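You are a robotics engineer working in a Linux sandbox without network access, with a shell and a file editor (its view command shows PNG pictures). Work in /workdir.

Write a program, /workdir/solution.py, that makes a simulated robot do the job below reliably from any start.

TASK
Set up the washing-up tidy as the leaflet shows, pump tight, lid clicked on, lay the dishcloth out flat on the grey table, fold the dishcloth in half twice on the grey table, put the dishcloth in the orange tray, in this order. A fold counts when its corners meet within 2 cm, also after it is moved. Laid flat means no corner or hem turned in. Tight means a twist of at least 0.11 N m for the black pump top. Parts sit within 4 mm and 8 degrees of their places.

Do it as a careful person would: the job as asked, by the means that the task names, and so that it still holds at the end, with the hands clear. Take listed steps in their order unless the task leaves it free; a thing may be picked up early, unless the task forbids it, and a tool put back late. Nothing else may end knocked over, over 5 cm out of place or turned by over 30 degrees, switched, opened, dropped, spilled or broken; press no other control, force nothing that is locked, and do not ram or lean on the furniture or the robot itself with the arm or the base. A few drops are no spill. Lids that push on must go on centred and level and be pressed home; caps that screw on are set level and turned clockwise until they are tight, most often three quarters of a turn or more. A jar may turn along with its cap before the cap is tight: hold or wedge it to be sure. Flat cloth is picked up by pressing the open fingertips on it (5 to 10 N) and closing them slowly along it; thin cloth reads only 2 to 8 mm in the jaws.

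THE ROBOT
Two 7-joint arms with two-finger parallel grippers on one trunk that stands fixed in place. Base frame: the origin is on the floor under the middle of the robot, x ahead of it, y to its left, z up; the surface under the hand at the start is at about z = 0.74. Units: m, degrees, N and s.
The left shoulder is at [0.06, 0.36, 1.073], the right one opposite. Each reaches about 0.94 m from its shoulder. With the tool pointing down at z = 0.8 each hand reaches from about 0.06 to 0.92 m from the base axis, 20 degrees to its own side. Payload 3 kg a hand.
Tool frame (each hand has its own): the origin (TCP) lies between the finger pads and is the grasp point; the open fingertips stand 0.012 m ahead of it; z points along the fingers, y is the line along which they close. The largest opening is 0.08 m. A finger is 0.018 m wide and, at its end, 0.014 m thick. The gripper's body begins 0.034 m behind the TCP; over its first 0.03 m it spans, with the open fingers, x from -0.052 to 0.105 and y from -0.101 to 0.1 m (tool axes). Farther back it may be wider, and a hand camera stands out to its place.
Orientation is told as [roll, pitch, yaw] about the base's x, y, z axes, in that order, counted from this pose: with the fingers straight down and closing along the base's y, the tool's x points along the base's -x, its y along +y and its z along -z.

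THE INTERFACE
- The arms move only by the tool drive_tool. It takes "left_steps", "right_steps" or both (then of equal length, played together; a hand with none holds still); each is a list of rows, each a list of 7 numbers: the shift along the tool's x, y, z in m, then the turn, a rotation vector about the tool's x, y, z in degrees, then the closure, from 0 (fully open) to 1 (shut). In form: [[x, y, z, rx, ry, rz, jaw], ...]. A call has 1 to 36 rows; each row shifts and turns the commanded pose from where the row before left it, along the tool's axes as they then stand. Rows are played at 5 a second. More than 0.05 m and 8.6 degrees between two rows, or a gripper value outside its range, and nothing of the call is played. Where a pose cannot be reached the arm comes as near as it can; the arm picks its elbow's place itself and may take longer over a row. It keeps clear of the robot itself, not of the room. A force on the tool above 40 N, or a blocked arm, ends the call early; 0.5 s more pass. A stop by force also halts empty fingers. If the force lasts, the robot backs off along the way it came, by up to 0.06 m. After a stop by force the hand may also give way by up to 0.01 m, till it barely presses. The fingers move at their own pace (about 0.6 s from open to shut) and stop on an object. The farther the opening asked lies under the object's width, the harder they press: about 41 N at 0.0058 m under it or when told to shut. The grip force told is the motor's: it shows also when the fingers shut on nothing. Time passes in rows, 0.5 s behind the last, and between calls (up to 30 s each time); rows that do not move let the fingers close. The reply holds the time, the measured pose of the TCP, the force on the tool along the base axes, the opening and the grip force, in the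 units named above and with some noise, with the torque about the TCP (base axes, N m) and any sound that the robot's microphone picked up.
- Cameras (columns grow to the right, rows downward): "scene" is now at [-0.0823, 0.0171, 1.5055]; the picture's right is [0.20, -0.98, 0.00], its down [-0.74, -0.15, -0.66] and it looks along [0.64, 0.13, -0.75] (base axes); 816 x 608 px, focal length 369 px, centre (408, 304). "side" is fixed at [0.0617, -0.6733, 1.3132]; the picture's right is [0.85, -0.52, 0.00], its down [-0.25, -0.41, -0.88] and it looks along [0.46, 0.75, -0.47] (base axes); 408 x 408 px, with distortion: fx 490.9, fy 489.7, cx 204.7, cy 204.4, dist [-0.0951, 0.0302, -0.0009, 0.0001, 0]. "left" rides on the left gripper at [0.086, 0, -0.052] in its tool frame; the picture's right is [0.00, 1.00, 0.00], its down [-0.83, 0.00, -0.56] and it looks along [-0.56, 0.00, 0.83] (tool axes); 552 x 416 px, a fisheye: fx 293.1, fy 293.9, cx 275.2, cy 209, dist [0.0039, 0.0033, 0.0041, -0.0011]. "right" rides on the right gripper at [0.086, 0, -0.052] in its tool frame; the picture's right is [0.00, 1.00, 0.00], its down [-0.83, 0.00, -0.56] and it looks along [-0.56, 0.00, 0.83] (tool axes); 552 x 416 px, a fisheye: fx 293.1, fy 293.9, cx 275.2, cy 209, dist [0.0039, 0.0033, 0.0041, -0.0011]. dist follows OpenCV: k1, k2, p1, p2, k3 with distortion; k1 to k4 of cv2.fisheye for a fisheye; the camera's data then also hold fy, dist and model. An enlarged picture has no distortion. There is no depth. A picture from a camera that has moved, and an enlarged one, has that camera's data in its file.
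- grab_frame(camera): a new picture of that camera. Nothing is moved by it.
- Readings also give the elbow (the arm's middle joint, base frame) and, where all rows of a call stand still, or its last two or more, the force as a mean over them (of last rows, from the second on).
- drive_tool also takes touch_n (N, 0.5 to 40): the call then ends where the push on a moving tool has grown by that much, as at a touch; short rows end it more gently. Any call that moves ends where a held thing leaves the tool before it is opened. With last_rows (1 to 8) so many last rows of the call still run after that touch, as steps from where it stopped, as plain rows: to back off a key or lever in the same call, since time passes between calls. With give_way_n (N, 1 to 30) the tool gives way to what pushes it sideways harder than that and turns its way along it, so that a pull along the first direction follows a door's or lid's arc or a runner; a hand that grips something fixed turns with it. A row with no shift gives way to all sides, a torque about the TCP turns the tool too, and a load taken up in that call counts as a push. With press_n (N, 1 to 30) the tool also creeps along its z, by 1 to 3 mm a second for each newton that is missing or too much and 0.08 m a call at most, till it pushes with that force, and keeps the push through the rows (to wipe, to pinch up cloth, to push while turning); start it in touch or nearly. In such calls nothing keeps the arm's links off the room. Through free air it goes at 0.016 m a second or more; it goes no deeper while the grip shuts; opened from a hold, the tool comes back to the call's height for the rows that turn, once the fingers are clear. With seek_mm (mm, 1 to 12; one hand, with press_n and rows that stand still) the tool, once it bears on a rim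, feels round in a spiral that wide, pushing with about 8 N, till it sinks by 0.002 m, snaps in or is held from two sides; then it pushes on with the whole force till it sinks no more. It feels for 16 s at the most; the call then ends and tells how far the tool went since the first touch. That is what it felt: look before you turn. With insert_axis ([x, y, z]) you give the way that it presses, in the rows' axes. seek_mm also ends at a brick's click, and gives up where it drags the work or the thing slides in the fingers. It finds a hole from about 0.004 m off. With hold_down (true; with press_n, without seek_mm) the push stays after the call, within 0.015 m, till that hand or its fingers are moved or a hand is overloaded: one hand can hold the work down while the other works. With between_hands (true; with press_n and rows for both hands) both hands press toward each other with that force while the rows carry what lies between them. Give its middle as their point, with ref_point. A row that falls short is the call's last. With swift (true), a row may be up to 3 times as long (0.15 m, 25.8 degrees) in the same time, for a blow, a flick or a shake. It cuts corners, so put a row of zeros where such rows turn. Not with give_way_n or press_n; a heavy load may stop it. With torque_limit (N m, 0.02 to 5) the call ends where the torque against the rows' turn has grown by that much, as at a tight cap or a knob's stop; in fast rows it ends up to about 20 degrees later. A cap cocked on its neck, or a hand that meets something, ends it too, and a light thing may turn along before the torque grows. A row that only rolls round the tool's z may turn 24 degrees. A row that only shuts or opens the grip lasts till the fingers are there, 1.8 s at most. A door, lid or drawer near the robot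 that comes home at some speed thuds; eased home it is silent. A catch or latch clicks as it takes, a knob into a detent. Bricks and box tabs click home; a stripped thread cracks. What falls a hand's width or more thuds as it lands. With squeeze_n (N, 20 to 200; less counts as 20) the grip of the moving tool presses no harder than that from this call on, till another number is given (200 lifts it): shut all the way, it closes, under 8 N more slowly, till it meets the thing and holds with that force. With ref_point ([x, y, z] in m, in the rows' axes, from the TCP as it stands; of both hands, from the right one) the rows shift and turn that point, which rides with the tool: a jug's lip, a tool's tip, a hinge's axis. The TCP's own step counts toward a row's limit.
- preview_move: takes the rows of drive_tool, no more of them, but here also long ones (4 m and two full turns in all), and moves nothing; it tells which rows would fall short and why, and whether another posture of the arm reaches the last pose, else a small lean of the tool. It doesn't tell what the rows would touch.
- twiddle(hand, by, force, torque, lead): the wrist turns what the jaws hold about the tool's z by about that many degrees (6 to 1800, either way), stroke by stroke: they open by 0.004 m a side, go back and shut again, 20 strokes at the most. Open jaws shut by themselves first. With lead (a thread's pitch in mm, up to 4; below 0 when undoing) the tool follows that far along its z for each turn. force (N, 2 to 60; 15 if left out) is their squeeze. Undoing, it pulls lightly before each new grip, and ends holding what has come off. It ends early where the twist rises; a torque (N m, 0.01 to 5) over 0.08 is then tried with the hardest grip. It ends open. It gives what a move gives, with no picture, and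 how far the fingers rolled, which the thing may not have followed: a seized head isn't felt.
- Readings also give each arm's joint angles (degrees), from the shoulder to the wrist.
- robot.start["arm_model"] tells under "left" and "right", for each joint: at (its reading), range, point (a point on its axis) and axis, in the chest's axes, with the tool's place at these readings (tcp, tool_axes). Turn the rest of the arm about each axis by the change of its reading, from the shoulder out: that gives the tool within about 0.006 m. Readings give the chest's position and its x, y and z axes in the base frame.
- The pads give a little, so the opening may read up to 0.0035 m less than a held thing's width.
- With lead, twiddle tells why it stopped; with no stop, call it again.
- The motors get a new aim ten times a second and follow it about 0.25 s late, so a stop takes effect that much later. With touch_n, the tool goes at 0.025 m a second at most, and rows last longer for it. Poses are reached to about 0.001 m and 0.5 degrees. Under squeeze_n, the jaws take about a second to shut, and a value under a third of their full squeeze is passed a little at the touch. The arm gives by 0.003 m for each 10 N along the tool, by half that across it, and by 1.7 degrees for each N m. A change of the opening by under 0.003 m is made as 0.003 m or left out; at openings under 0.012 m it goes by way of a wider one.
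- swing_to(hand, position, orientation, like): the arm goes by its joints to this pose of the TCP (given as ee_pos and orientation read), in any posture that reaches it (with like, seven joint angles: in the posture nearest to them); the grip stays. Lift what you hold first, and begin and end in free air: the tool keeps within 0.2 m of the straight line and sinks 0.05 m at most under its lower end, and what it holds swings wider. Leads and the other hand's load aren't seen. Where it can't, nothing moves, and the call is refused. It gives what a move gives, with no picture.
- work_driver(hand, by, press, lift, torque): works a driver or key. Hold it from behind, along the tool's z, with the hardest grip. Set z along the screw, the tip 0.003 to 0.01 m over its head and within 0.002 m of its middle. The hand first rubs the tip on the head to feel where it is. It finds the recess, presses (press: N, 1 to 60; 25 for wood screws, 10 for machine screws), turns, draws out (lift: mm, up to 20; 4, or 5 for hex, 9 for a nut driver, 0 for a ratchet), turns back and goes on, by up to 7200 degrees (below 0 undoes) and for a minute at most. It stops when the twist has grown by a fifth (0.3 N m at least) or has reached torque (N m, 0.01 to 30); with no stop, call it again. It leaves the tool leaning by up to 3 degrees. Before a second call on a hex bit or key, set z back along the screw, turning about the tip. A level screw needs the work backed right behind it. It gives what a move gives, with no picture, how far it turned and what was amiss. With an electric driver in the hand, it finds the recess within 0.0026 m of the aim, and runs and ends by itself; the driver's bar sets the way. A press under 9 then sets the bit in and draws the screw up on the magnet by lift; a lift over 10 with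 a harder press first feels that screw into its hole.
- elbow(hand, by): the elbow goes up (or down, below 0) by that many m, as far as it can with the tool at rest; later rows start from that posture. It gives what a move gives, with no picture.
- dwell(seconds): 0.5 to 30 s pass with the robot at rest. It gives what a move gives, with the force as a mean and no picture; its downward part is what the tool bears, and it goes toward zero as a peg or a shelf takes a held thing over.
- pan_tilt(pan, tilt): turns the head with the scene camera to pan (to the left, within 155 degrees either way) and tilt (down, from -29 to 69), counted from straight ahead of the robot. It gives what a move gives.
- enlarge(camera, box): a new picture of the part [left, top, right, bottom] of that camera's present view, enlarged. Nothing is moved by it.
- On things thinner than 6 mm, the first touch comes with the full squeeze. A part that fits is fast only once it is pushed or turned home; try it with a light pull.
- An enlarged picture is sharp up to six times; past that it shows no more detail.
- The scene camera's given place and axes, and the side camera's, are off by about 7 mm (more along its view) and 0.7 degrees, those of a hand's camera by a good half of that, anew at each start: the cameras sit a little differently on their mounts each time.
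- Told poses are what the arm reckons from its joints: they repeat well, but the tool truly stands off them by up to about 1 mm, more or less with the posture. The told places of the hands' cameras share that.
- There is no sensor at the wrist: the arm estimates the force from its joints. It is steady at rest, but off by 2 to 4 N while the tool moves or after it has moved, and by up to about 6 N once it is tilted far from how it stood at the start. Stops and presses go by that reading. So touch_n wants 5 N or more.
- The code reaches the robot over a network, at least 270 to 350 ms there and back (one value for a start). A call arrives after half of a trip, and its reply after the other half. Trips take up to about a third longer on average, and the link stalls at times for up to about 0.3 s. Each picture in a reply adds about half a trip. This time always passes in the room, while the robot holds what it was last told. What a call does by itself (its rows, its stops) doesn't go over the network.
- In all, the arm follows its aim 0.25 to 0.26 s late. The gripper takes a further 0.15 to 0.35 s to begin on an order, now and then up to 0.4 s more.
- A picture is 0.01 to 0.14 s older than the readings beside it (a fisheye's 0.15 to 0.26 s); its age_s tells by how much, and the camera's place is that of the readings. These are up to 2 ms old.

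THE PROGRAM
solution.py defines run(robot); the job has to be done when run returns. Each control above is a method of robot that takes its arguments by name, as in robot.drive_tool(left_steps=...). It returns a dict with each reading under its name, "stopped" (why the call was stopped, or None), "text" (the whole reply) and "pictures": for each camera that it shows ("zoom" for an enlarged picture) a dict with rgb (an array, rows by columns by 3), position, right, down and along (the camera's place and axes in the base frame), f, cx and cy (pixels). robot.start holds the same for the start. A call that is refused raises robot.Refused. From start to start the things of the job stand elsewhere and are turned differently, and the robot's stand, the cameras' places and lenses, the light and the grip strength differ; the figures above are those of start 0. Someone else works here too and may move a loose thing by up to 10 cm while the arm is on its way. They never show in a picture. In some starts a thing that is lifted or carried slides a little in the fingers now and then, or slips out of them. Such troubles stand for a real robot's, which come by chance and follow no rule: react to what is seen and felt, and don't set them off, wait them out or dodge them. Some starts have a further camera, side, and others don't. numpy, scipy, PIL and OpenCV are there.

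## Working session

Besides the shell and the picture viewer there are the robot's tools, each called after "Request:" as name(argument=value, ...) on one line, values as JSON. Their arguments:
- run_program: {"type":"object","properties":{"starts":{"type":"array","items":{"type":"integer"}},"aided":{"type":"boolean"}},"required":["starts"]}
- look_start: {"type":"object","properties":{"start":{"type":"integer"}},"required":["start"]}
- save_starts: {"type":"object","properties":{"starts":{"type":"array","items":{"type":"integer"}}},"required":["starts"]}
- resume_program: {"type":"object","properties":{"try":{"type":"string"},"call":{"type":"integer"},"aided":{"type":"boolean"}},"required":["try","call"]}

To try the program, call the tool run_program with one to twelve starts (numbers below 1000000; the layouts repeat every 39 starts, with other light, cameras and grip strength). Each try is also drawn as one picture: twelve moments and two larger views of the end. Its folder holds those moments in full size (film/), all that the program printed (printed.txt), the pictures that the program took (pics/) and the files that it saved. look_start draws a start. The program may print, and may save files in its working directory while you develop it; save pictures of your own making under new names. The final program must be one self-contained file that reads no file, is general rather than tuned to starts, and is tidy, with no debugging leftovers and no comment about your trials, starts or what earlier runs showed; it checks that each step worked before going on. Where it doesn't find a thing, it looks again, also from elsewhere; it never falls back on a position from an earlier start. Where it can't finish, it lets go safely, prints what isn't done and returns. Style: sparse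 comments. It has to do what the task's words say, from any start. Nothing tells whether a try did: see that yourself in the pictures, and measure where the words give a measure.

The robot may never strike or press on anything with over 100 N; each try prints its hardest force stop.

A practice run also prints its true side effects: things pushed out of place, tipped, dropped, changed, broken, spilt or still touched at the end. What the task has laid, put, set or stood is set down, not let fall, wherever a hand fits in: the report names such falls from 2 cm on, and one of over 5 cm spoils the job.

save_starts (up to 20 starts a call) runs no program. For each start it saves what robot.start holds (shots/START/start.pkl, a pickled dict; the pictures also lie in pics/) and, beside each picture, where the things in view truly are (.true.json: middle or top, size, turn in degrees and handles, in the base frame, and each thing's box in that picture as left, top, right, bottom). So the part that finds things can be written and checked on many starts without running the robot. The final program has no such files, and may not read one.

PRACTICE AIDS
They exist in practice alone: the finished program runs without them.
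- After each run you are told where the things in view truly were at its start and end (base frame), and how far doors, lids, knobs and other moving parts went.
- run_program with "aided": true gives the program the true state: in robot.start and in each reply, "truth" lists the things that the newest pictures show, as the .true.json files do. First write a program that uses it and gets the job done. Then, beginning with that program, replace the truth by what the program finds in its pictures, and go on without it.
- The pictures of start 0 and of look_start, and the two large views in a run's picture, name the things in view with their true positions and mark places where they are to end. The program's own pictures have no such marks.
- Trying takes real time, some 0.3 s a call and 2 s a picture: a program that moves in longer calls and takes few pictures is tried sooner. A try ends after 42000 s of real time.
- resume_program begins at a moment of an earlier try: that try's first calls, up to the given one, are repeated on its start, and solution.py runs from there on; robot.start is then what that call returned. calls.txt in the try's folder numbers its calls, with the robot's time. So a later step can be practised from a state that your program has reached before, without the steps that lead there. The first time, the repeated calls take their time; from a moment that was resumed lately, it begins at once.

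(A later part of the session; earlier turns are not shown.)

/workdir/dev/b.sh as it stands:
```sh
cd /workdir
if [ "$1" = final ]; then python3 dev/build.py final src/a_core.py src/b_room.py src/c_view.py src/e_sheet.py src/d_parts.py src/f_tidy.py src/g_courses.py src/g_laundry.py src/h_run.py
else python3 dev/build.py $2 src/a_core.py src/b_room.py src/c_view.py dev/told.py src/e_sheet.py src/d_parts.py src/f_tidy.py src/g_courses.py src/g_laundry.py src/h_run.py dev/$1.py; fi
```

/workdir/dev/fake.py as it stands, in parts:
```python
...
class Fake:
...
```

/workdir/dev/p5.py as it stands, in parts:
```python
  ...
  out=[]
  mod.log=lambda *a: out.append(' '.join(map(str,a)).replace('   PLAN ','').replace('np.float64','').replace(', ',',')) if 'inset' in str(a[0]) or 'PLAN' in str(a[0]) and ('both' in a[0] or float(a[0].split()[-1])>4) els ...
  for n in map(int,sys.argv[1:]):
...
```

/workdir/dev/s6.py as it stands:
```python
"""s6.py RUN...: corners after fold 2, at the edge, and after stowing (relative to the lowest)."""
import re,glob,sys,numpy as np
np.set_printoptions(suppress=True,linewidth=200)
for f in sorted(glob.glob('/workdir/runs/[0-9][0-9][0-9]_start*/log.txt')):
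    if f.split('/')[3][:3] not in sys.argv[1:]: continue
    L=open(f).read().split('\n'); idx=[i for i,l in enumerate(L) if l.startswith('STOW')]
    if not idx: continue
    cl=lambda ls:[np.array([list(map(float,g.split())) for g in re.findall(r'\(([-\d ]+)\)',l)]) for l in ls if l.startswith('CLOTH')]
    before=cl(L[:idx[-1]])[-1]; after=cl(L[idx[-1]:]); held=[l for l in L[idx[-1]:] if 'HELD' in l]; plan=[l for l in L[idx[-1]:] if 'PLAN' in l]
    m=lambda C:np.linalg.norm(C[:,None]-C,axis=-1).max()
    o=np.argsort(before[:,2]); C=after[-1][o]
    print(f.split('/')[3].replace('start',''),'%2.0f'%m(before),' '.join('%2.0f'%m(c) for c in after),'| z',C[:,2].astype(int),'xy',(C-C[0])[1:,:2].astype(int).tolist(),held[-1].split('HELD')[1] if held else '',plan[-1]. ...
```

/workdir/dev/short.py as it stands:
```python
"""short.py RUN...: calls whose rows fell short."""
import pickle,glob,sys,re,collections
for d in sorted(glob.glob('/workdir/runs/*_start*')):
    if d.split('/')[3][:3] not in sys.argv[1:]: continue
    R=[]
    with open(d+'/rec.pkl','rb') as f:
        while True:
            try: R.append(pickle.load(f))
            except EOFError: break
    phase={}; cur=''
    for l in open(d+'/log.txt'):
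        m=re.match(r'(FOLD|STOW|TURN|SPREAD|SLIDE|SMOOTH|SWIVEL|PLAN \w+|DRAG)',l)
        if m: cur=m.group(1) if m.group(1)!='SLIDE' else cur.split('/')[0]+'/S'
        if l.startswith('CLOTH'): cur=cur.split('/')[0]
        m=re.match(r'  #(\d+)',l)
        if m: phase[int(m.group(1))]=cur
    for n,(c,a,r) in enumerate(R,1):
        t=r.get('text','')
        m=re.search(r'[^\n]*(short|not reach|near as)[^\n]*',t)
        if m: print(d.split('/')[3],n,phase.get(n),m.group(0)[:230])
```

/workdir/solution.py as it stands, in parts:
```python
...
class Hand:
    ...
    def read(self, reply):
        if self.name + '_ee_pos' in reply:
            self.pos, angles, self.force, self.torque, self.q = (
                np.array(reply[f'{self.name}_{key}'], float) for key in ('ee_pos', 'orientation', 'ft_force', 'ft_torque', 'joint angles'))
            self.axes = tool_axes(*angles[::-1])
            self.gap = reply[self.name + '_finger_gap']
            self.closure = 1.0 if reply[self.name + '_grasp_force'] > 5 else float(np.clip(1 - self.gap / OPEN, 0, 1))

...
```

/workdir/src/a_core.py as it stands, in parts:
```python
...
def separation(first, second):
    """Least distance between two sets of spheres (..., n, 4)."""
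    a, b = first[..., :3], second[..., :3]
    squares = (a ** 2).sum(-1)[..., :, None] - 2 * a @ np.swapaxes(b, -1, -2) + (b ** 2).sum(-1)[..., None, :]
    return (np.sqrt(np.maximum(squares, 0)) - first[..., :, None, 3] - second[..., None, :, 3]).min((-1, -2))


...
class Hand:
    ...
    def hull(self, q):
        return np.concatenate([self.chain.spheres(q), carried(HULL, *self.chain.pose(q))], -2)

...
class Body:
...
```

```bash
cd /workdir && sh dev/b.sh r_mix mod && cd dev && sed -i "s/if 'inset' in str(a\[0\]) or/if 'inset' in str(a[0]) or 'PARKED' in str(a[0]) or/" p5.py && (timeout 500 python3 p5.py 4 8 | cut -c1-420 & timeout 500 python3 p5.py 2 12 | cut -c1-420; wait); cd ..; sh dev/b.sh r_mix; python3 -c "import ast;ast.parse(open('solution.py').read())"
```

```text
4 0.39 0.65 0.33 t 358 cpu 10 T | both 8.1 (-90,(9,-2),0) (90,(0,11),12) apart 0.021 |    inset 40 | M | F | both 3.9 (-90,(0,0),25) (90,(0,11),25) apart 0.062 |    inset 40 | F | both 6.3 (-90,(0,0),25) (90,(9,20),25) apart 0.008 |    inset 27 | S | right 11.7 (array([ 0.45638328,-0.14      , 0.76      ]),(-1.2722218725854067e-14))
4 0.39 0.65 0.275 t 151 cpu 4 T | both 4.8 (-90,(9,-2),25) (90,(-9,2),25) apart 0.031 |    inset 40 | M | W | both 1.1 -120 0 apart 0.071 | !!! end
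8 0.24 0.60 0.33 t 311 cpu 9 T | both 14.4 (-90,(9,-2),0) (90,(-9,2),12) apart 0.010 |    inset 40 | M | F | both 11.8 (-90,(0,-11),25) (90,(0,11),25) apart 0.020 |    inset 40 | F | both 11.6 (-90,(-9,-9),25) (90,(0,11),25) apart 0.008 |    inset 27 | S
8 0.24 0.60 0.275 t 141 cpu 3 T | both 11.9 (-90,(9,-2),25) (90,(-9,2),25) apart 0.027 |    inset 40 | M | W | both 9.4 60 0 apart 0.087 | !!! end
2 0.29 0.55 0.33 t 298 cpu 11 T | both 50.2 (-90,(17,6),0) (90,(-25,-14),25) apart -0.085 | both 11.8 (-90,(9,-2),0) (90,(-9,2),12) apart 0.009 |    inset 33 | M | F | both 7.5 (-90,(0,-11),25) (90,(0,11),25) apart 0.037 |    inset 40 | F | both 7.6 (-90,(-9,-9),25) (90,(0,11),25) apart 0.008 |    inset 27 | S
2 0.29 0.55 0.275 t 138 cpu 3 T | both 9.0 (-90,(17,6),12) (90,(-9,2),25) apart 0.025 |    inset 40 | M | W | both 4.4 -120 0 apart 0.079 | !!! end
12 0.44 0.55 0.33 t 291 cpu 9 T | both 7.7 (-90,(0,-11),0) (90,(0,0),0) apart 0.036 |    inset 40 | M | F | both 4.8 (-90,(0,-11),12) (90,(0,0),12) apart 0.062 |    inset 40 | F | both 5.6 (-90,(-9,-9),25) (90,(0,11),25) apart 0.008 |    inset 27 | S
12 0.44 0.55 0.275 t 138 cpu 3 T | both 4.9 (-90,(0,0),12) (90,(-9,2),12) apart 0.065 |    inset 40 | M | W | both 1.2 -90 0 apart 0.048 | !!! end
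```

```bash
cd /workdir/dev && python3 - <<'E'
import pickle, numpy as np, glob
from p1 import *
f=Fake(4); body=Body(f)
def load(d):
    R=[]
    with open(d+'/rec.pkl','rb') as f:
        while True:
            try: R.append(pickle.load(f))
            except EOFError: break
    return R
R=load('/workdir/runs/052_start277')
for n in (464,466,468,469):
    r=R[n-1][2]; ql,qr=np.array(r['left_joint angles']),np.array(r['right_joint angles'])
    print(n,r['left_ee_pos'],separation(body.left.hull(ql),body.right.hull(qr)))
for d in sorted(glob.glob('/workdir/runs/052_*')):
    out=[]
    for n,(c,a,r) in enumerate(load(d),1):
        if c=='drive_tool' and len([k for k in a if k.endswith('steps')])==1:
            s=separation(body.left.hull(np.array(r['left_joint angles'])),body.right.hull(np.array(r['right_joint angles'])))
            out.append((round(float(s),3),n))
    print(d[-3:],sorted(out)[:4])
E
grep -n "" /workdir/runs/052_start277/log.txt | sed -n '596,660p' | grep -v "  #" | cut -c1-170
```

```text
464 [0.4005, 0.3598, 1.0996] 0.16711013651281126
466 [0.4006, 0.3598, 1.0996] 0.16247554951912246
468 [0.4007, 0.3597, 1.0996] -0.010143395187449847
469 [0.4006, 0.3598, 1.0995] 0.08250179147570583
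273 [(0.065, 383), (0.109, 244), (0.164, 414), (0.166, 391)]
275 [(0.065, 353), (0.076, 328), (0.121, 271), (0.138, 295)]
277 [(-0.01, 468), (0.065, 439), (0.066, 424), (0.083, 469)]
279 [(0.065, 425), (0.076, 399), (0.132, 366), (0.133, 337)]
280 [(0.064, 529), (0.081, 501), (0.107, 445), (0.132, 444)]
281 [(0.063, 422), (0.065, 450), (0.077, 274), (0.092, 483)]
283 [(0.063, 354), (0.076, 326), (0.14, 304), (0.154, 294)]
285 [(0.065, 550), (0.163, 495), (0.164, 408), (0.178, 511)]
286 [(0.065, 618), (0.081, 590), (0.109, 536), (0.132, 535)]
288 [(0.064, 403), (0.076, 377), (0.112, 282), (0.139, 344)]
290 [(0.064, 423), (0.074, 397), (0.121, 329), (0.134, 271)]
292 [(0.065, 389), (0.089, 361), (0.169, 327), (0.169, 397)]
596:SMOOTH
597:   PLAN left 0.1 -180
607:CLOTH 17 share 0.26 open 0.27 top 15 (645  102  9) (647  102  1) (646  103  5) (649  101  6) | 8 4 4 5 max 8 
608:   SHAPE sides [172. 139. 169. 137.] errors [ 5.  1.  1. -1.] moved [[-1.0, 2.0], [-2.0, -3.0], [-1.0, 1.0], [-1.0, 1.0]] fill 1.02
609:STOW
610:   offer off [281.9] y -104 true - seen [[1.0, -3.0, 5.0]]
611:SLIDE [0.576 0.022] [0.471 0.213] 129
612:   PLAN right 0.4 -90
624:CLOTH 18 share 0.26 open 0.26 top 16 (368  216  7) (368  218 -5) (367  216  3) (367  219  4) | 12 8 3 4 max 12 
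625:   offer off [-0.] y 4 true - seen [[4.0, 2.0, 3.0]]
628:   SEEN tray fit 1.08 at [ 0.9378 -0.1413  0.74  ] yaw 89 err [-1.2 -0.3] true yaw -90 tilt 0 foot 0.740
629:   PLAN right 4.5 (array([ 0.4561, -0.0363,  0.76  ]), np.float64(-6.90030224122595))
643:   SEEN tray fit 1.28 at [ 0.5743 -0.0516  0.74  ] yaw 83 err [0.3 0.4] true yaw -97 tilt 0 foot 0.740
644:   PLAN right 1.5 -46.042793486570474
653:   HELD [0.0042]
655:   SCOOPED [[-9, 4, 12], [-8, 0, 14], [-8, 2, 10], [-7, 4, 7]] span 0
```

Request:
run_program(starts=[277,313,315,316,317,320,321,323,324,326,328,330], aided=true)

```text
start 277: the program ran to its end; ended at 1254 s after 558 calls; force stops 2, the hardest at 40 N; side effects: none; picture: runs/054_start277/film.png
truly, at the start (base frame, m): tidy base middle [0.759, 0.449, 0.751], turned 121.0 degrees; brown soap bottle middle [0.608, 0.539, 0.789], turned -74.0 degrees; brush dish middle [0.462, 0.564, 0.754], turned -55.0 degrees; steel tin middle [0.585, 0.318, 0.777], turned -85.0 degrees; round pot brush middle [0.532, 0.446, 0.772], turned -2.0 degrees; black pump top middle [0.434, 0.436, 0.754], turned -164.0 degrees; wooden tin lid middle [0.506, 0.298, 0.748], turned -26.0 degrees; dishcloth middle [0.666, 0.116, 0.757], its own corners [[0.64, 0.136, 0.741], [0.625, 0.034, 0.764], [0.656, 0.018, 0.752], [0.768, 0.213, 0.741]], 30% lying open; grey table top [0.748, 0.19, 0.74], turned -90.0 degrees; tray top [0.574, -0.051, 0.744], turned -97.0 degrees; pump block middle [0.624, 0.462, 0.768], turned -72.0 degrees; orange tray middle [0.574, -0.051, 0.751], turned -97.0 degrees
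truly, at the end (base frame, m): tidy base middle [0.758, 0.45, 0.751], turned 121.0 degrees; brown soap bottle middle [0.794, 0.389, 0.795], turned 114.0 degrees; brush dish middle [0.759, 0.451, 0.76], turned -35.0 degrees; steel tin middle [0.724, 0.51, 0.783], turned -34.0 degrees; round pot brush middle [0.758, 0.45, 0.782], turned 48.0 degrees; black pump top middle [0.801, 0.393, 0.827], turned 120.0 degrees; wooden tin lid middle [0.724, 0.51, 0.823], turned 44.0 degrees; dishcloth middle [0.567, -0.044, 0.748], its own corners [[0.494, 0.033, 0.751], [0.492, 0.026, 0.754], [0.491, 0.021, 0.756], [0.497, 0.034, 0.747]], 26% lying open; grey table top [0.748, 0.19, 0.74], turned -90.0 degrees; tray top [0.574, -0.052, 0.744], turned -97.0 degrees; pump block middle [0.624, 0.462, 0.768], turned -72.0 degrees
The tidy is set up and the folded dishcloth is in the tray.
corners apart 17 mm, open 0.26

start 313: the program ran to its end; ended at 950 s after 426 calls; force stops 0; side effects: none; picture: runs/054_start313/film.png
truly, at the start (base frame, m): tidy base middle [0.639, 0.334, 0.751], turned -78.0 degrees; brown soap bottle middle [0.508, 0.442, 0.789], turned -70.0 degrees; brush dish middle [0.359, 0.332, 0.754], turned -24.0 degrees; steel tin middle [0.583, 0.498, 0.777], turned -160.0 degrees; round pot brush middle [0.335, 0.472, 0.772], turned 103.0 degrees; black pump top middle [0.469, 0.185, 0.754], turned 125.0 degrees; wooden tin lid middle [0.37, 0.124, 0.748], turned 59.0 degrees; dishcloth middle [0.548, 0.036, 0.758], its own corners [[0.511, 0.053, 0.741], [0.495, -0.03, 0.761], [0.538, -0.049, 0.741], [0.661, 0.138, 0.741]], 30% lying open; grey table top [0.648, 0.09, 0.74], turned -90.0 degrees; tray top [0.573, -0.156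, 0.744], turned -101.0 degrees; pump block middle [0.507, 0.358, 0.768], turned -121.0 degrees; orange tray middle [0.573, -0.156, 0.751], turned -101.0 degrees
truly, at the end (base frame, m): tidy base middle [0.639, 0.334, 0.751], turned -78.0 degrees; brown soap bottle middle [0.624, 0.403, 0.795], turned 73.0 degrees; brush dish middle [0.639, 0.332, 0.76], turned -133.0 degrees; steel tin middle [0.653, 0.267, 0.783], turned -154.0 degrees; round pot brush middle [0.638, 0.332, 0.782], turned 43.0 degrees; black pump top middle [0.616, 0.401, 0.827], turned -75.0 degrees; wooden tin lid middle [0.653, 0.267, 0.823], turned 116.0 degrees; dishcloth middle [0.564, -0.152, 0.748], its own corners [[0.497, -0.074, 0.75], [0.499, -0.07, 0.745], [0.502, -0.069, 0.748], [0.5, -0.07, 0.749]], 27% lying open; grey table top [0.648, 0.09, 0.74], turned -90.0 degrees; tray top [0.572, -0.158, 0.744], turned -101.0 degrees; pump block middle [0.507, 0.358, 0.768], turned -121.0 degrees; drip stand insert middle [0.774, -0.635, 0.937], turned -90.0 degrees; drip stand middle [0.779, -0.635, 0.926], turned -90.0 degrees
The tidy is set up and the folded dishcloth is in the tray.
corners apart 7 mm, open 0.27

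start 315: the program ran to its end; ended at 993 s after 448 calls; force stops 0; side effects: none; picture: runs/054_start315/film.png
truly, at the start (base frame, m): tidy base middle [0.598, 0.44, 0.751], turned -4.0 degrees; brown soap bottle middle [0.401, 0.389, 0.789], turned -25.0 degrees; brush dish middle [0.36, 0.129, 0.754], turned 49.0 degrees; steel tin middle [0.612, 0.201, 0.777], turned -81.0 degrees; round pot brush middle [0.424, 0.495, 0.772], turned -159.0 degrees; black pump top middle [0.602, 0.292, 0.754], turned -131.0 degrees; wooden tin lid middle [0.448, 0.202, 0.748], turned 20.0 degrees; dishcloth middle [0.54, 0.022, 0.759], its own corners [[0.514, 0.025, 0.741], [0.48, -0.049, 0.75], [0.543, -0.064, 0.743], [0.619, 0.145, 0.741]], 29% lying open; grey table top [0.648, 0.09, 0.74], turned -90.0 degrees; tray top [0.506, -0.174, 0.744], turned -80.0 degrees; pump block middle [0.511, 0.35, 0.768], turned -91.0 degrees; orange tray middle [0.506, -0.174, 0.751], turned -80.0 degrees; tidy leaflet middle [0.84, 0.24, 0.873], turned -90.0 degrees
truly, at the end (base frame, m): tidy base middle [0.598, 0.44, 0.751], turned -4.0 degrees; brown soap bottle middle [0.529, 0.445, 0.795], turned -100.0 degrees; brush dish middle [0.599, 0.439, 0.76], turned -1.0 degrees; steel tin middle [0.669, 0.434, 0.783], turned -111.0 degrees; round pot brush middle [0.599, 0.438, 0.782], turned -140.0 degrees; black pump top middle [0.529, 0.436, 0.827], turned -5.0 degrees; wooden tin lid middle [0.669, 0.434, 0.823], turned 29.0 degrees; dishcloth middle [0.495, -0.164, 0.748], its own corners [[0.402, -0.119, 0.749], [0.404, -0.112, 0.745], [0.409, -0.111, 0.75], [0.405, -0.114, 0.749]], 27% lying open; grey table top [0.648, 0.09, 0.74], turned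 -90.0 degrees; tray top [0.504, -0.172, 0.744], turned -80.0 degrees; pump block middle [0.511, 0.35, 0.768], turned -91.0 degrees; drip stand insert middle [0.774, -0.635, 0.937], turned -90.0 degrees; drip stand middle [0.779, -0.635, 0.926], turned -90.0 degrees
The tidy is set up and the folded dishcloth is in the tray.
corners apart 11 mm, open 0.27

start 316: the program ran to its end; ended at 990 s after 450 calls; force stops 0; side effects: none; picture: runs/054_start316/film.png
truly, at the start (base frame, m): tidy base middle [0.759, 0.449, 0.751], turned 121.0 degrees; brown soap bottle middle [0.608, 0.539, 0.789], turned -74.0 degrees; brush dish middle [0.462, 0.564, 0.754], turned -55.0 degrees; steel tin middle [0.585, 0.318, 0.777], turned -85.0 degrees; round pot brush middle [0.533, 0.446, 0.772], turned -2.0 degrees; black pump top middle [0.434, 0.436, 0.754], turned -164.0 degrees; wooden tin lid middle [0.506, 0.298, 0.748], turned -26.0 degrees; dishcloth middle [0.666, 0.116, 0.757], its own corners [[0.64, 0.135, 0.741], [0.625, 0.034, 0.764], [0.656, 0.018, 0.752], [0.768, 0.213, 0.741]], 30% lying open; grey table top [0.748, 0.19, 0.74], turned -90.0 degrees; tray top [0.574, -0.051, 0.744], turned -97.0 degrees; orange tray middle [0.574, -0.051, 0.751], turned -97.0 degrees; pump block middle [0.624, 0.462, 0.768], turned -72.0 degrees
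truly, at the end (base frame, m): tidy base middle [0.76, 0.449, 0.751], turned 121.0 degrees; brown soap bottle middle [0.797, 0.389, 0.795], turned 3.0 degrees; brush dish middle [0.762, 0.448, 0.76], turned -25.0 degrees; steel tin middle [0.726, 0.509, 0.783], turned -84.0 degrees; round pot brush middle [0.762, 0.448, 0.782], turned -22.0 degrees; black pump top middle [0.805, 0.393, 0.827], turned 118.0 degrees; wooden tin lid middle [0.726, 0.509, 0.824], turned -27.0 degrees; dishcloth middle [0.569, -0.044, 0.748], its own corners [[0.495, 0.029, 0.75], [0.502, 0.031, 0.745], [0.5, 0.03, 0.747], [0.496, 0.035, 0.748]], 27% lying open; grey table top [0.748, 0.19, 0.74], turned -90.0 degrees; tray top [0.577, -0.052, 0.744], turned -97.0 degrees; pump block middle [0.624, 0.462, 0.768], turned -72.0 degrees
The tidy is set up and the folded dishcloth is in the tray.
corners apart 9 mm, open 0.27

start 317: the program ran to its end; ended at 1048 s after 467 calls; force stops 0; side effects: none; picture: runs/054_start317/film.png
truly, at the start (base frame, m): tidy base middle [0.697, 0.333, 0.751], turned 71.0 degrees; brown soap bottle middle [0.64, 0.515, 0.789], turned -145.0 degrees; brush dish middle [0.395, 0.522, 0.754], turned 77.0 degrees; steel tin middle [0.413, 0.235, 0.777], turned -12.0 degrees; round pot brush middle [0.429, 0.337, 0.772], turned 83.0 degrees; black pump top middle [0.511, 0.507, 0.754], turned 51.0 degrees; wooden tin lid middle [0.572, 0.243, 0.748], turned 114.0 degrees; dishcloth middle [0.655, 0.064, 0.758], its own corners [[0.624, 0.071, 0.741], [0.581, 0.01, 0.746], [0.639, -0.007, 0.75], [0.664, 0.117, 0.759]], 25% lying open; grey table top [0.698, 0.14, 0.74], turned -90.0 degrees; tray top [0.642, -0.128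, 0.744], turned -72.0 degrees; orange tray middle [0.642, -0.128, 0.751], turned -72.0 degrees; pump block middle [0.552, 0.363, 0.768], turned -121.0 degrees; tidy leaflet middle [0.91, 0.287, 0.873], turned -90.0 degrees
truly, at the end (base frame, m): tidy base middle [0.696, 0.335, 0.751], turned 70.0 degrees; brown soap bottle middle [0.674, 0.269, 0.795], turned -15.0 degrees; brush dish middle [0.696, 0.334, 0.76], turned 154.0 degrees; steel tin middle [0.72, 0.401, 0.783], turned -40.0 degrees; round pot brush middle [0.695, 0.334, 0.782], turned -176.0 degrees; black pump top middle [0.682, 0.266, 0.827], turned 67.0 degrees; wooden tin lid middle [0.72, 0.401, 0.823], turned 115.0 degrees; dishcloth middle [0.632, -0.122, 0.749], its own corners [[0.532, -0.088, 0.75], [0.535, -0.086, 0.745], [0.538, -0.082, 0.746], [0.534, -0.086, 0.747]], 26% lying open; grey table top [0.698, 0.14, 0.74], turned -90.0 degrees; tray top [0.642, -0.129, 0.744], turned -73.0 degrees; pump block middle [0.552, 0.363, 0.768], turned -121.0 degrees
The tidy is set up and the folded dishcloth is in the tray.
corners apart 9 mm, open 0.26

start 320: the program ran to its end; ended at 1412 s after 620 calls; force stops 0; side effects: none; picture: runs/054_start320/film.png
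truly, at the start (base frame, m): tidy base middle [0.582, 0.363, 0.751], turned -89.0 degrees; brown soap bottle middle [0.399, 0.317, 0.789], turned -4.0 degrees; brush dish middle [0.425, 0.515, 0.754], turned 67.0 degrees; steel tin middle [0.49, 0.336, 0.777], turned -170.0 degrees; round pot brush middle [0.52, 0.562, 0.772], turned -44.0 degrees; black pump top middle [0.376, 0.184, 0.754], turned -11.0 degrees; wooden tin lid middle [0.335, 0.511, 0.748], turned -103.0 degrees; dishcloth middle [0.504, 0.096, 0.755], its own corners [[0.478, 0.106, 0.741], [0.466, -0.003, 0.741], [0.48, 0.009, 0.744], [0.603, 0.208, 0.741]], 27% lying open; grey table top [0.598, 0.14, 0.74], turned -90.0 degrees; tray top [0.434, -0.174, 0.744], turned -92.0 degrees; pump block middle [0.481, 0.427, 0.768], turned -70.0 degrees; orange tray middle [0.434, -0.174, 0.751], turned -92.0 degrees
truly, at the end (base frame, m): tidy base middle [0.582, 0.363, 0.751], turned -89.0 degrees; brown soap bottle middle [0.58, 0.432, 0.795], turned 118.0 degrees; brush dish middle [0.581, 0.363, 0.76], turned -123.0 degrees; steel tin middle [0.583, 0.293, 0.783], turned 180.0 degrees; round pot brush middle [0.581, 0.362, 0.782], turned -74.0 degrees; black pump top middle [0.572, 0.432, 0.827], turned -87.0 degrees; wooden tin lid middle [0.583, 0.293, 0.823], turned -73.0 degrees; dishcloth middle [0.429, -0.163, 0.748], its own corners [[0.348, -0.098, 0.752], [0.356, -0.098, 0.746], [0.35, -0.102, 0.745], [0.343, -0.103, 0.758]], 26% lying open; grey table top [0.598, 0.14, 0.74], turned -90.0 degrees; tray top [0.435, -0.175, 0.744], turned -92.0 degrees; pump block middle [0.481, 0.427, 0.768], turned -70.0 degrees; drip stand insert middle [0.724, -0.585, 0.937], turned -90.0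 degrees; drip stand middle [0.729, -0.585, 0.926], turned -90.0 degrees
The tidy is set up and the folded dishcloth is in the tray.
corners apart 18 mm, open 0.26

start 321: the program ran to its end; ended at 1357 s after 580 calls; force stops 0; side effects: none; picture: runs/054_start321/film.png
truly, at the start (base frame, m): tidy base middle [0.793, 0.359, 0.751], turned 101.0 degrees; brown soap bottle middle [0.576, 0.506, 0.789], turned 75.0 degrees; brush dish middle [0.509, 0.406, 0.754], turned 81.0 degrees; steel tin middle [0.613, 0.214, 0.777], turned 105.0 degrees; round pot brush middle [0.501, 0.482, 0.772], turned 8.0 degrees; black pump top middle [0.703, 0.486, 0.761], turned 25.0 degrees; wooden tin lid middle [0.539, 0.315, 0.748], turned -16.0 degrees; dishcloth middle [0.678, -0.014, 0.757], its own corners [[0.653, -0.008, 0.741], [0.63, -0.069, 0.749], [0.662, -0.104, 0.741], [0.769, 0.093, 0.751]], 28% lying open; grey table top [0.748, 0.09, 0.74], turned -90.0 degrees; tray top [0.659, -0.225, 0.744], turned -87.0 degrees; pump block middle [0.61, 0.397, 0.768], turned -68.0 degrees; orange tray middle [0.659, -0.225, 0.751], turned -87.0 degrees
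truly, at the end (base frame, m): tidy base middle [0.793, 0.359, 0.751], turned 101.0 degrees; brown soap bottle middle [0.806, 0.289, 0.795], turned -167.0 degrees; brush dish middle [0.792, 0.358, 0.76], turned -178.0 degrees; steel tin middle [0.78, 0.428, 0.783], turned 96.0 degrees; round pot brush middle [0.791, 0.357, 0.782], turned -11.0 degrees; black pump top middle [0.815, 0.291, 0.827], turned 100.0 degrees; wooden tin lid middle [0.78, 0.428, 0.823], turned -23.0 degrees; dishcloth middle [0.648, -0.22, 0.748], its own corners [[0.559, -0.17, 0.752], [0.562, -0.16, 0.745], [0.565, -0.159, 0.75], [0.56, -0.163, 0.75]], 27% lying open; grey table top [0.748, 0.09, 0.74], turned -90.0 degrees; tray top [0.657, -0.227, 0.744], turned -87.0 degrees; pump block middle [0.61, 0.397, 0.768], turned -68.0 degrees
The tidy is set up and the folded dishcloth is in the tray.
corners apart 13 mm, open 0.27

start 323: the program ran to its end; ended at 1036 s after 446 calls; force stops 0; side effects: none; picture: runs/054_start323/film.png
truly, at the start (base frame, m): tidy base middle [0.609, 0.369, 0.751], turned -91.0 degrees; brown soap bottle middle [0.507, 0.394, 0.789], turned -85.0 degrees; brush dish middle [0.416, 0.358, 0.754], turned -128.0 degrees; steel tin middle [0.421, 0.494, 0.777], turned 167.0 degrees; round pot brush middle [0.406, 0.275, 0.772], turned -96.0 degrees; black pump top middle [0.715, 0.353, 0.754], turned -38.0 degrees; wooden tin lid middle [0.334, 0.202, 0.748], turned -119.0 degrees; dishcloth middle [0.558, 0.041, 0.758], its own corners [[0.535, 0.049, 0.741], [0.5, 0.018, 0.761], [0.539, -0.05, 0.741], [0.661, 0.136, 0.741]], 29% lying open; grey table top [0.648, 0.09, 0.74], turned -90.0 degrees; tray top [0.512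, -0.226, 0.744], turned -94.0 degrees; pump block middle [0.523, 0.269, 0.768], turned -87.0 degrees; orange tray middle [0.512, -0.226, 0.751], turned -94.0 degrees; tidy leaflet middle [0.871, 0.299, 0.873], turned -90.0 degrees
truly, at the end (base frame, m): tidy base middle [0.609, 0.368, 0.751], turned -91.0 degrees; brown soap bottle middle [0.61, 0.438, 0.795], turned 28.0 degrees; brush dish middle [0.608, 0.368, 0.76], turned 72.0 degrees; steel tin middle [0.608, 0.299, 0.783], turned 116.0 degrees; round pot brush middle [0.607, 0.368, 0.782], turned -176.0 degrees; black pump top middle [0.601, 0.438, 0.827], turned -92.0 degrees; wooden tin lid middle [0.608, 0.299, 0.823], turned -40.0 degrees; dishcloth middle [0.503, -0.218, 0.748], its own corners [[0.423, -0.15, 0.751], [0.434, -0.141, 0.745], [0.434, -0.143, 0.751], [0.427, -0.145, 0.751]], 27% lying open; grey table top [0.648, 0.09, 0.74], turned -90.0 degrees; tray top [0.51, -0.226, 0.744], turned -94.0 degrees; pump block middle [0.523, 0.269, 0.768], turned -87.0 degrees; drip stand insert middle [0.774, -0.635, 0.937], turned -90.0 degrees; drip stand middle [0.779, -0.635, 0.926], turned -90.0 degrees
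The tidy is set up and the folded dishcloth is in the tray.
corners apart 15 mm, open 0.27

start 324: the program ran to its end; ended at 1457 s after 612 calls; force stops 0; side effects: none; picture: runs/054_start324/film.png
truly, at the start (base frame, m): tidy base middle [0.853, 0.324, 0.751], turned -102.0 degrees; brown soap bottle middle [0.731, 0.196, 0.789], turned -6.0 degrees; brush dish middle [0.604, 0.437, 0.754], turned -142.0 degrees; steel tin middle [0.695, 0.278, 0.777], turned 84.0 degrees; round pot brush middle [0.512, 0.339, 0.772], turned 118.0 degrees; black pump top middle [0.479, 0.454, 0.754], turned 133.0 degrees; wooden tin lid middle [0.7, 0.418, 0.748], turned 18.0 degrees; dishcloth middle [0.739, 0.025, 0.761], its own corners [[0.711, 0.038, 0.741], [0.708, -0.05, 0.765], [0.737, -0.059, 0.76], [0.767, 0.116, 0.745]], 20% lying open; grey table top [0.798, 0.09, 0.74], turned -90.0 degrees; tray top [0.66, -0.208, 0.744], turned -94.0 degrees; orange tray middle [0.66, -0.208, 0.751], turned -94.0 degrees; pump block middle [0.561, 0.242, 0.768], turned -108.0 degrees
truly, at the end (base frame, m): tidy base middle [0.854, 0.327, 0.751], turned -102.0 degrees; brown soap bottle middle [0.869, 0.395, 0.795], turned 180.0 degrees; brush dish middle [0.854, 0.326, 0.76], turned -32.0 degrees; steel tin middle [0.841, 0.259, 0.783], turned 126.0 degrees; round pot brush middle [0.854, 0.326, 0.782], turned 159.0 degrees; black pump top middle [0.861, 0.397, 0.827], turned -104.0 degrees; wooden tin lid middle [0.841, 0.259, 0.823], turned 39.0 degrees; dishcloth middle [0.652, -0.201, 0.748], its own corners [[0.573, -0.132, 0.753], [0.584, -0.126, 0.754], [0.578, -0.128, 0.745], [0.571, -0.136, 0.752]], 26% lying open; grey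 table top [0.798, 0.09, 0.74], turned -90.0 degrees; tray top [0.659, -0.208, 0.744], turned -94.0 degrees; pump block middle [0.561, 0.242, 0.768], turned -108.0 degrees
The tidy is set up and the folded dishcloth is in the tray.
corners apart 17 mm, open 0.26

start 326: the program ran to its end; ended at 1362 s after 565 calls; force stops 0; side effects: none; picture: runs/054_start326/film.png
truly, at the start (base frame, m): tidy base middle [0.768, 0.286, 0.751], turned -75.0 degrees; brown soap bottle middle [0.517, 0.309, 0.789], turned 78.0 degrees; brush dish middle [0.696, 0.468, 0.754], turned 162.0 degrees; steel tin middle [0.546, 0.475, 0.777], turned 169.0 degrees; round pot brush middle [0.468, 0.216, 0.772], turned 176.0 degrees; black pump top middle [0.475, 0.383, 0.754], turned -86.0 degrees; wooden tin lid middle [0.635, 0.195, 0.748], turned 19.0 degrees; dishcloth middle [0.649, -0.004, 0.758], its own corners [[0.617, 0.012, 0.741], [0.582, -0.039, 0.753], [0.631, -0.091, 0.762], [0.767, 0.088, 0.741]], 29% lying open; grey table top [0.748, 0.09, 0.74], turned -90.0 degrees; tray top [0.542, -0.192, 0.744], turned -81.0 degrees; pump block middle [0.633, 0.278, 0.768], turned -68.0 degrees; orange tray middle [0.542, -0.192, 0.751], turned -81.0 degrees
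truly, at the end (base frame, m): tidy base middle [0.768, 0.285, 0.751], turned -75.0 degrees; brown soap bottle middle [0.75, 0.353, 0.795], turned 45.0 degrees; brush dish middle [0.768, 0.285, 0.76], turned -8.0 degrees; steel tin middle [0.788, 0.217, 0.783], turned 160.0 degrees; round pot brush middle [0.768, 0.285, 0.782], turned 126.0 degrees; black pump top middle [0.742, 0.351, 0.827], turned -72.0 degrees; wooden tin lid middle [0.788, 0.217, 0.824], turned 40.0 degrees; dishcloth middle [0.533, -0.189, 0.748], its own corners [[0.447, -0.13, 0.749], [0.445, -0.139, 0.749], [0.442, -0.142, 0.753], [0.447, -0.13, 0.745]], 27% lying open; grey table top [0.748, 0.09, 0.74], turned -90.0 degrees; tray top [0.542, -0.192, 0.744], turned -81.0 degrees; pump block middle [0.633, 0.278, 0.768], turned -68.0 degrees
The tidy is set up and the folded dishcloth is in the tray.
corners apart 15 mm, open 0.27

start 328: the program ran to its end; ended at 984 s after 444 calls; force stops 0; side effects: none; picture: runs/054_start328/film.png
truly, at the start (base frame, m): tidy base middle [0.742, 0.347, 0.751], turned -70.0 degrees; brown soap bottle middle [0.582, 0.498, 0.789], turned 58.0 degrees; brush dish middle [0.457, 0.264, 0.754], turned 167.0 degrees; steel tin middle [0.615, 0.32, 0.777], turned -90.0 degrees; round pot brush middle [0.479, 0.463, 0.772], turned -144.0 degrees; black pump top middle [0.565, 0.393, 0.761], turned -52.0 degrees; wooden tin lid middle [0.592, 0.243, 0.748], turned 98.0 degrees; dishcloth middle [0.64, 0.069, 0.757], its own corners [[0.612, 0.088, 0.741], [0.564, 0.029, 0.75], [0.641, -0.039, 0.741], [0.744, 0.175, 0.741]], 32% lying open; grey table top [0.748, 0.14, 0.74], turned -90.0 degrees; tray top [0.7, -0.186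, 0.744], turned -95.0 degrees; pump block middle [0.599, 0.407, 0.768], turned -84.0 degrees
truly, at the end (base frame, m): tidy base middle [0.741, 0.347, 0.751], turned -69.0 degrees; brown soap bottle middle [0.716, 0.413, 0.795], turned 10.0 degrees; brush dish middle [0.741, 0.346, 0.76], turned 137.0 degrees; steel tin middle [0.766, 0.282, 0.783], turned -88.0 degrees; round pot brush middle [0.739, 0.347, 0.782], turned 177.0 degrees; black pump top middle [0.708, 0.41, 0.827], turned -66.0 degrees; wooden tin lid middle [0.766, 0.282, 0.823], turned 89.0 degrees; dishcloth middle [0.69, -0.177, 0.748], its own corners [[0.613, -0.114, 0.75], [0.615, -0.102, 0.745], [0.614, -0.104, 0.749], [0.616, -0.108, 0.75]], 26% lying open; grey table top [0.748, 0.14, 0.74], turned -90.0 degrees; tray top [0.698, -0.187, 0.744], turned -95.0 degrees; pump block middle [0.599, 0.407, 0.768], turned -84.0 degrees
The tidy is set up and the folded dishcloth is in the tray.
corners apart 13 mm, open 0.26

start 330: the program ran to its end; ended at 926 s after 406 calls; force stops 0; side effects: none; picture: runs/054_start330/film.png
truly, at the start (base frame, m): tidy base middle [0.644, 0.295, 0.751], turned -93.0 degrees; brown soap bottle middle [0.55, 0.374, 0.789], turned 73.0 degrees; brush dish middle [0.344, 0.443, 0.754], turned 64.0 degrees; steel tin middle [0.348, 0.322, 0.777], turned 176.0 degrees; round pot brush middle [0.58, 0.468, 0.772], turned 139.0 degrees; black pump top middle [0.424, 0.352, 0.754], turned 179.0 degrees; wooden tin lid middle [0.343, 0.181, 0.748], turned 26.0 degrees; dishcloth middle [0.565, 0.095, 0.758], its own corners [[0.522, 0.107, 0.741], [0.508, 0.018, 0.763], [0.565, 0.011, 0.741], [0.654, 0.205, 0.775]],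 32% lying open; grey table top [0.648, 0.09, 0.74], turned -90.0 degrees; tray top [0.586, -0.171, 0.744], turned -80.0 degrees; pump block middle [0.532, 0.258, 0.768], turned -97.0 degrees; orange tray middle [0.586, -0.171, 0.751], turned -80.0 degrees; tidy leaflet middle [0.858, 0.299, 0.873], turned -92.0 degrees
truly, at the end (base frame, m): tidy base middle [0.643, 0.294, 0.751], turned -93.0 degrees; brown soap bottle middle [0.649, 0.364, 0.795], turned -108.0 degrees; brush dish middle [0.644, 0.295, 0.76], turned -37.0 degrees; steel tin middle [0.638, 0.225, 0.783], turned 116.0 degrees; round pot brush middle [0.643, 0.294, 0.782], turned 119.0 degrees; black pump top middle [0.641, 0.364, 0.827], turned -90.0 degrees; wooden tin lid middle [0.638, 0.225, 0.823], turned -14.0 degrees; dishcloth middle [0.579, -0.165, 0.748], its own corners [[0.488, -0.116, 0.752], [0.493, -0.106, 0.745], [0.493, -0.108, 0.749], [0.49, -0.107, 0.75]], 26% lying open; grey table top [0.648, 0.09, 0.74], turned -90.0 degrees; tray top [0.586, -0.17, 0.744], turned -80.0 degrees; pump block middle [0.532, 0.258, 0.768], turned -97.0 degrees; drip stand insert middle [0.774, -0.635, 0.937], turned -90.0 degrees; drip stand middle [0.779, -0.635, 0.926], turned -90.0 degrees
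The tidy is set up and the folded dishcloth is in the tray.
corners apart 13 mm, open 0.26
```

```bash
cd /workdir && grep -h "STOP:.*limit\|PARKED\|SHORT" runs/054_*/log.txt | cut -c1-250; for d in runs/054_*; do echo "$d: $(grep -h TROUBLE $d/log.txt | sed 's/TROUBLE //' | sort | uniq -c | tr -s ' ' | tr '\n' ';')"; done; cd dev; python3 short.py 054; python3 s2.py 054; python3 s6.py 054
```

```text
  #326 t675.2 drive[6]  L[0.4334,0.198,0.7522] o[0.1,-0.1,-54.4] F[-1.5,1.6,1.3] T[-0.02,-0.21,0.0] g0.0464 R[0.5267,0.0108,0.7536] o[-0.1,0.2,69.7] F[0.7,-1.6,2.1] T[0.28,0.21,-0.07] g0.0460 STOP:row 6 (left hand): the force on the tool passed its l
  #357 t749.8 drive[10]  L[0.434,0.2022,0.7523] o[0.0,0.0,-36.8] F[-0.9,1.2,-0.1] T[0.09,-0.17,0.04] g0.0422 R[0.5242,0.0099,0.7536] o[0.1,0.0,66.8] F[0.7,-0.4,0.7] T[-0.02,0.11,-0.05] g0.0411 STOP:row 3 (left hand): the force on the tool passed its 
   PARKED HIGH left room 0.074
   SHORT
   SHORT
runs/054_start277:  1 a hand was stopped: stopped in row 3 (left hand): the force on the tool passed its limit at 40 N (the readings are from after the stop); the commanded pose is now the measured one; 1 a hand was stopped: stopped in row 6 (left hand): the force on the tool passed its limit at 40 N (the readings are from after the stop); the commanded pose is now the measured one; 2 the grip has missed;
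runs/054_start313: 
runs/054_start315:  2 the grip has missed;
runs/054_start316: 
runs/054_start317: 
runs/054_start320:  1 the corners of the dishcloth do not meet; 1 the grip has missed; 1 there is no free way for the right arm;
runs/054_start321:  2 the grip has missed;
runs/054_start323:  1 the bottle has slipped;
runs/054_start324:  1 something is in the way; 2 the grip has missed;
runs/054_start326:  1 the grip has missed;
runs/054_start328:  1 the grip on the dish has missed;
runs/054_start330: 
054_start324 415 TURN left hand out of reach, approached as far as the arm can: row 4 (row 4: the arm would meet the other arm; short by 0.013 m and 2.0 degrees)
054_start324 416 TURN left hand out of reach, approached as far as the arm can: row 1 (row 1: the arm would meet the other arm; short by 0.021 m and 2.0 degrees)
054_start277 F1 L[2 1 6] R[5 3 2] t25,25 | F2 [-8 3 7] t25,25 max 16
054_start313 F1 L[ 1 -2 1] R[-4 -2 4] t25,25 | F2 [0 0 4] t25,25 max 5
054_start315 F1 L[-2 -3 2] R[-4 -1 6] t25,25 | F2 [-1 2 2] t25,25 max 6
054_start316 F1 L[3 3 2] R[4 0 7] t25,25 | F2 [5 4 2] t25,25 max 10
054_start317 F1 L[-1 -3 3] R[-4 -4 0] t25,25 | F2 [2 3 3] t25,25 max 7
054_start320 F1 L[ 35 -35 1] R[ -8 -24 1] t25,12 | F1 L[-6 -8 5] R[-13 -1 4] t25,25 | F2 [0 4 6] t25,25 max 16
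054_start321 F1 L[1 1 2] R[ 0 -1 3] t25,25 | F2 [-4 3 4] t25,25 max 10
054_start323 F1 L[-3 2 2] R[-1 2 7] t25,25 | F2 [-4 6 4] t25,25 max 12
054_start324 F1 L[ 2 -2 2] R[-7 -2 13] t12,12 | F2 [-3 6 4] t25,25 max 11
054_start326 F1 L[-1 -3 3] R[1 0 3] t25,25 | F2 [-6 4 3] t25,25 max 12
054_start328 F1 L[-1 4 2] R[2 3 5] t25,25 | F2 [-4 0 3] t25,25 max 10
054_start330 F1 L[-3 3 1] R[3 3 6] t25,25 | F2 [0 4 4] t25,25 max 10
054_277 16 15 17 | z [ 7 11 14 16] xy [[-3, -1], [-5, -8], [-6, -13]]  [0.0042]  right 1.5 -44.780
054_313  5 11  8  7 | z [ 5  8  9 10] xy [[3, 1], [1, 0], [-2, -4]]  [0.0044]  right 1.5 -48.631
054_315  6  7 11 | z [ 5 10  9  9] xy [[5, 1], [-2, -7], [1, -2]]  [0.0043]  right 1.3 -27.911
054_316 10 10  9 | z [ 5  7  8 10] xy [[-2, -1], [-6, 4], [-7, -2]]  [0.004]  right 1.5 -45.473
054_317  7 10  9 | z [ 5  6  7 10] xy [[3, 4], [-1, 0], [-3, -2]]  [0.0043]  right 1.4 -21.585
054_320 16 16 18 | z [ 5  6 12 18] xy [[6, 4], [-2, 4], [-7, -1]]  [0.0041]  right 1.4 -38.995
054_321 10 14 13 | z [ 5 10 10 12] xy [[3, 1], [-2, -3], [-3, -10]]  [0.0041]  right 1.6 -31.624
054_323 12 13 15 | z [ 5 11 11 11] xy [[0, -2], [-11, -9], [-7, -4]]  [0.0041]  right 1.6 -42.060
054_324 11 14 17 | z [ 5 13 14 12] xy [[-5, -4], [6, 2], [-7, -8]]  [0.0044]  right 1.5 -41.463
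054_326 12 12 15 | z [ 5  9  9 13] xy [[-2, -9], [0, 0], [-5, -12]]  [0.0043]  right 1.1 -28.234
054_328 10 12 13 | z [ 5  9 10 10] xy [[-1, -2], [1, -6], [-2, -12]]  [0.0045]  right 1.5 -41.505
054_330 10 13 13 | z [ 5  9 10 12] xy [[0, -2], [-3, -1], [-5, -10]]  [0.004]  left 1.7 -28.1174
```

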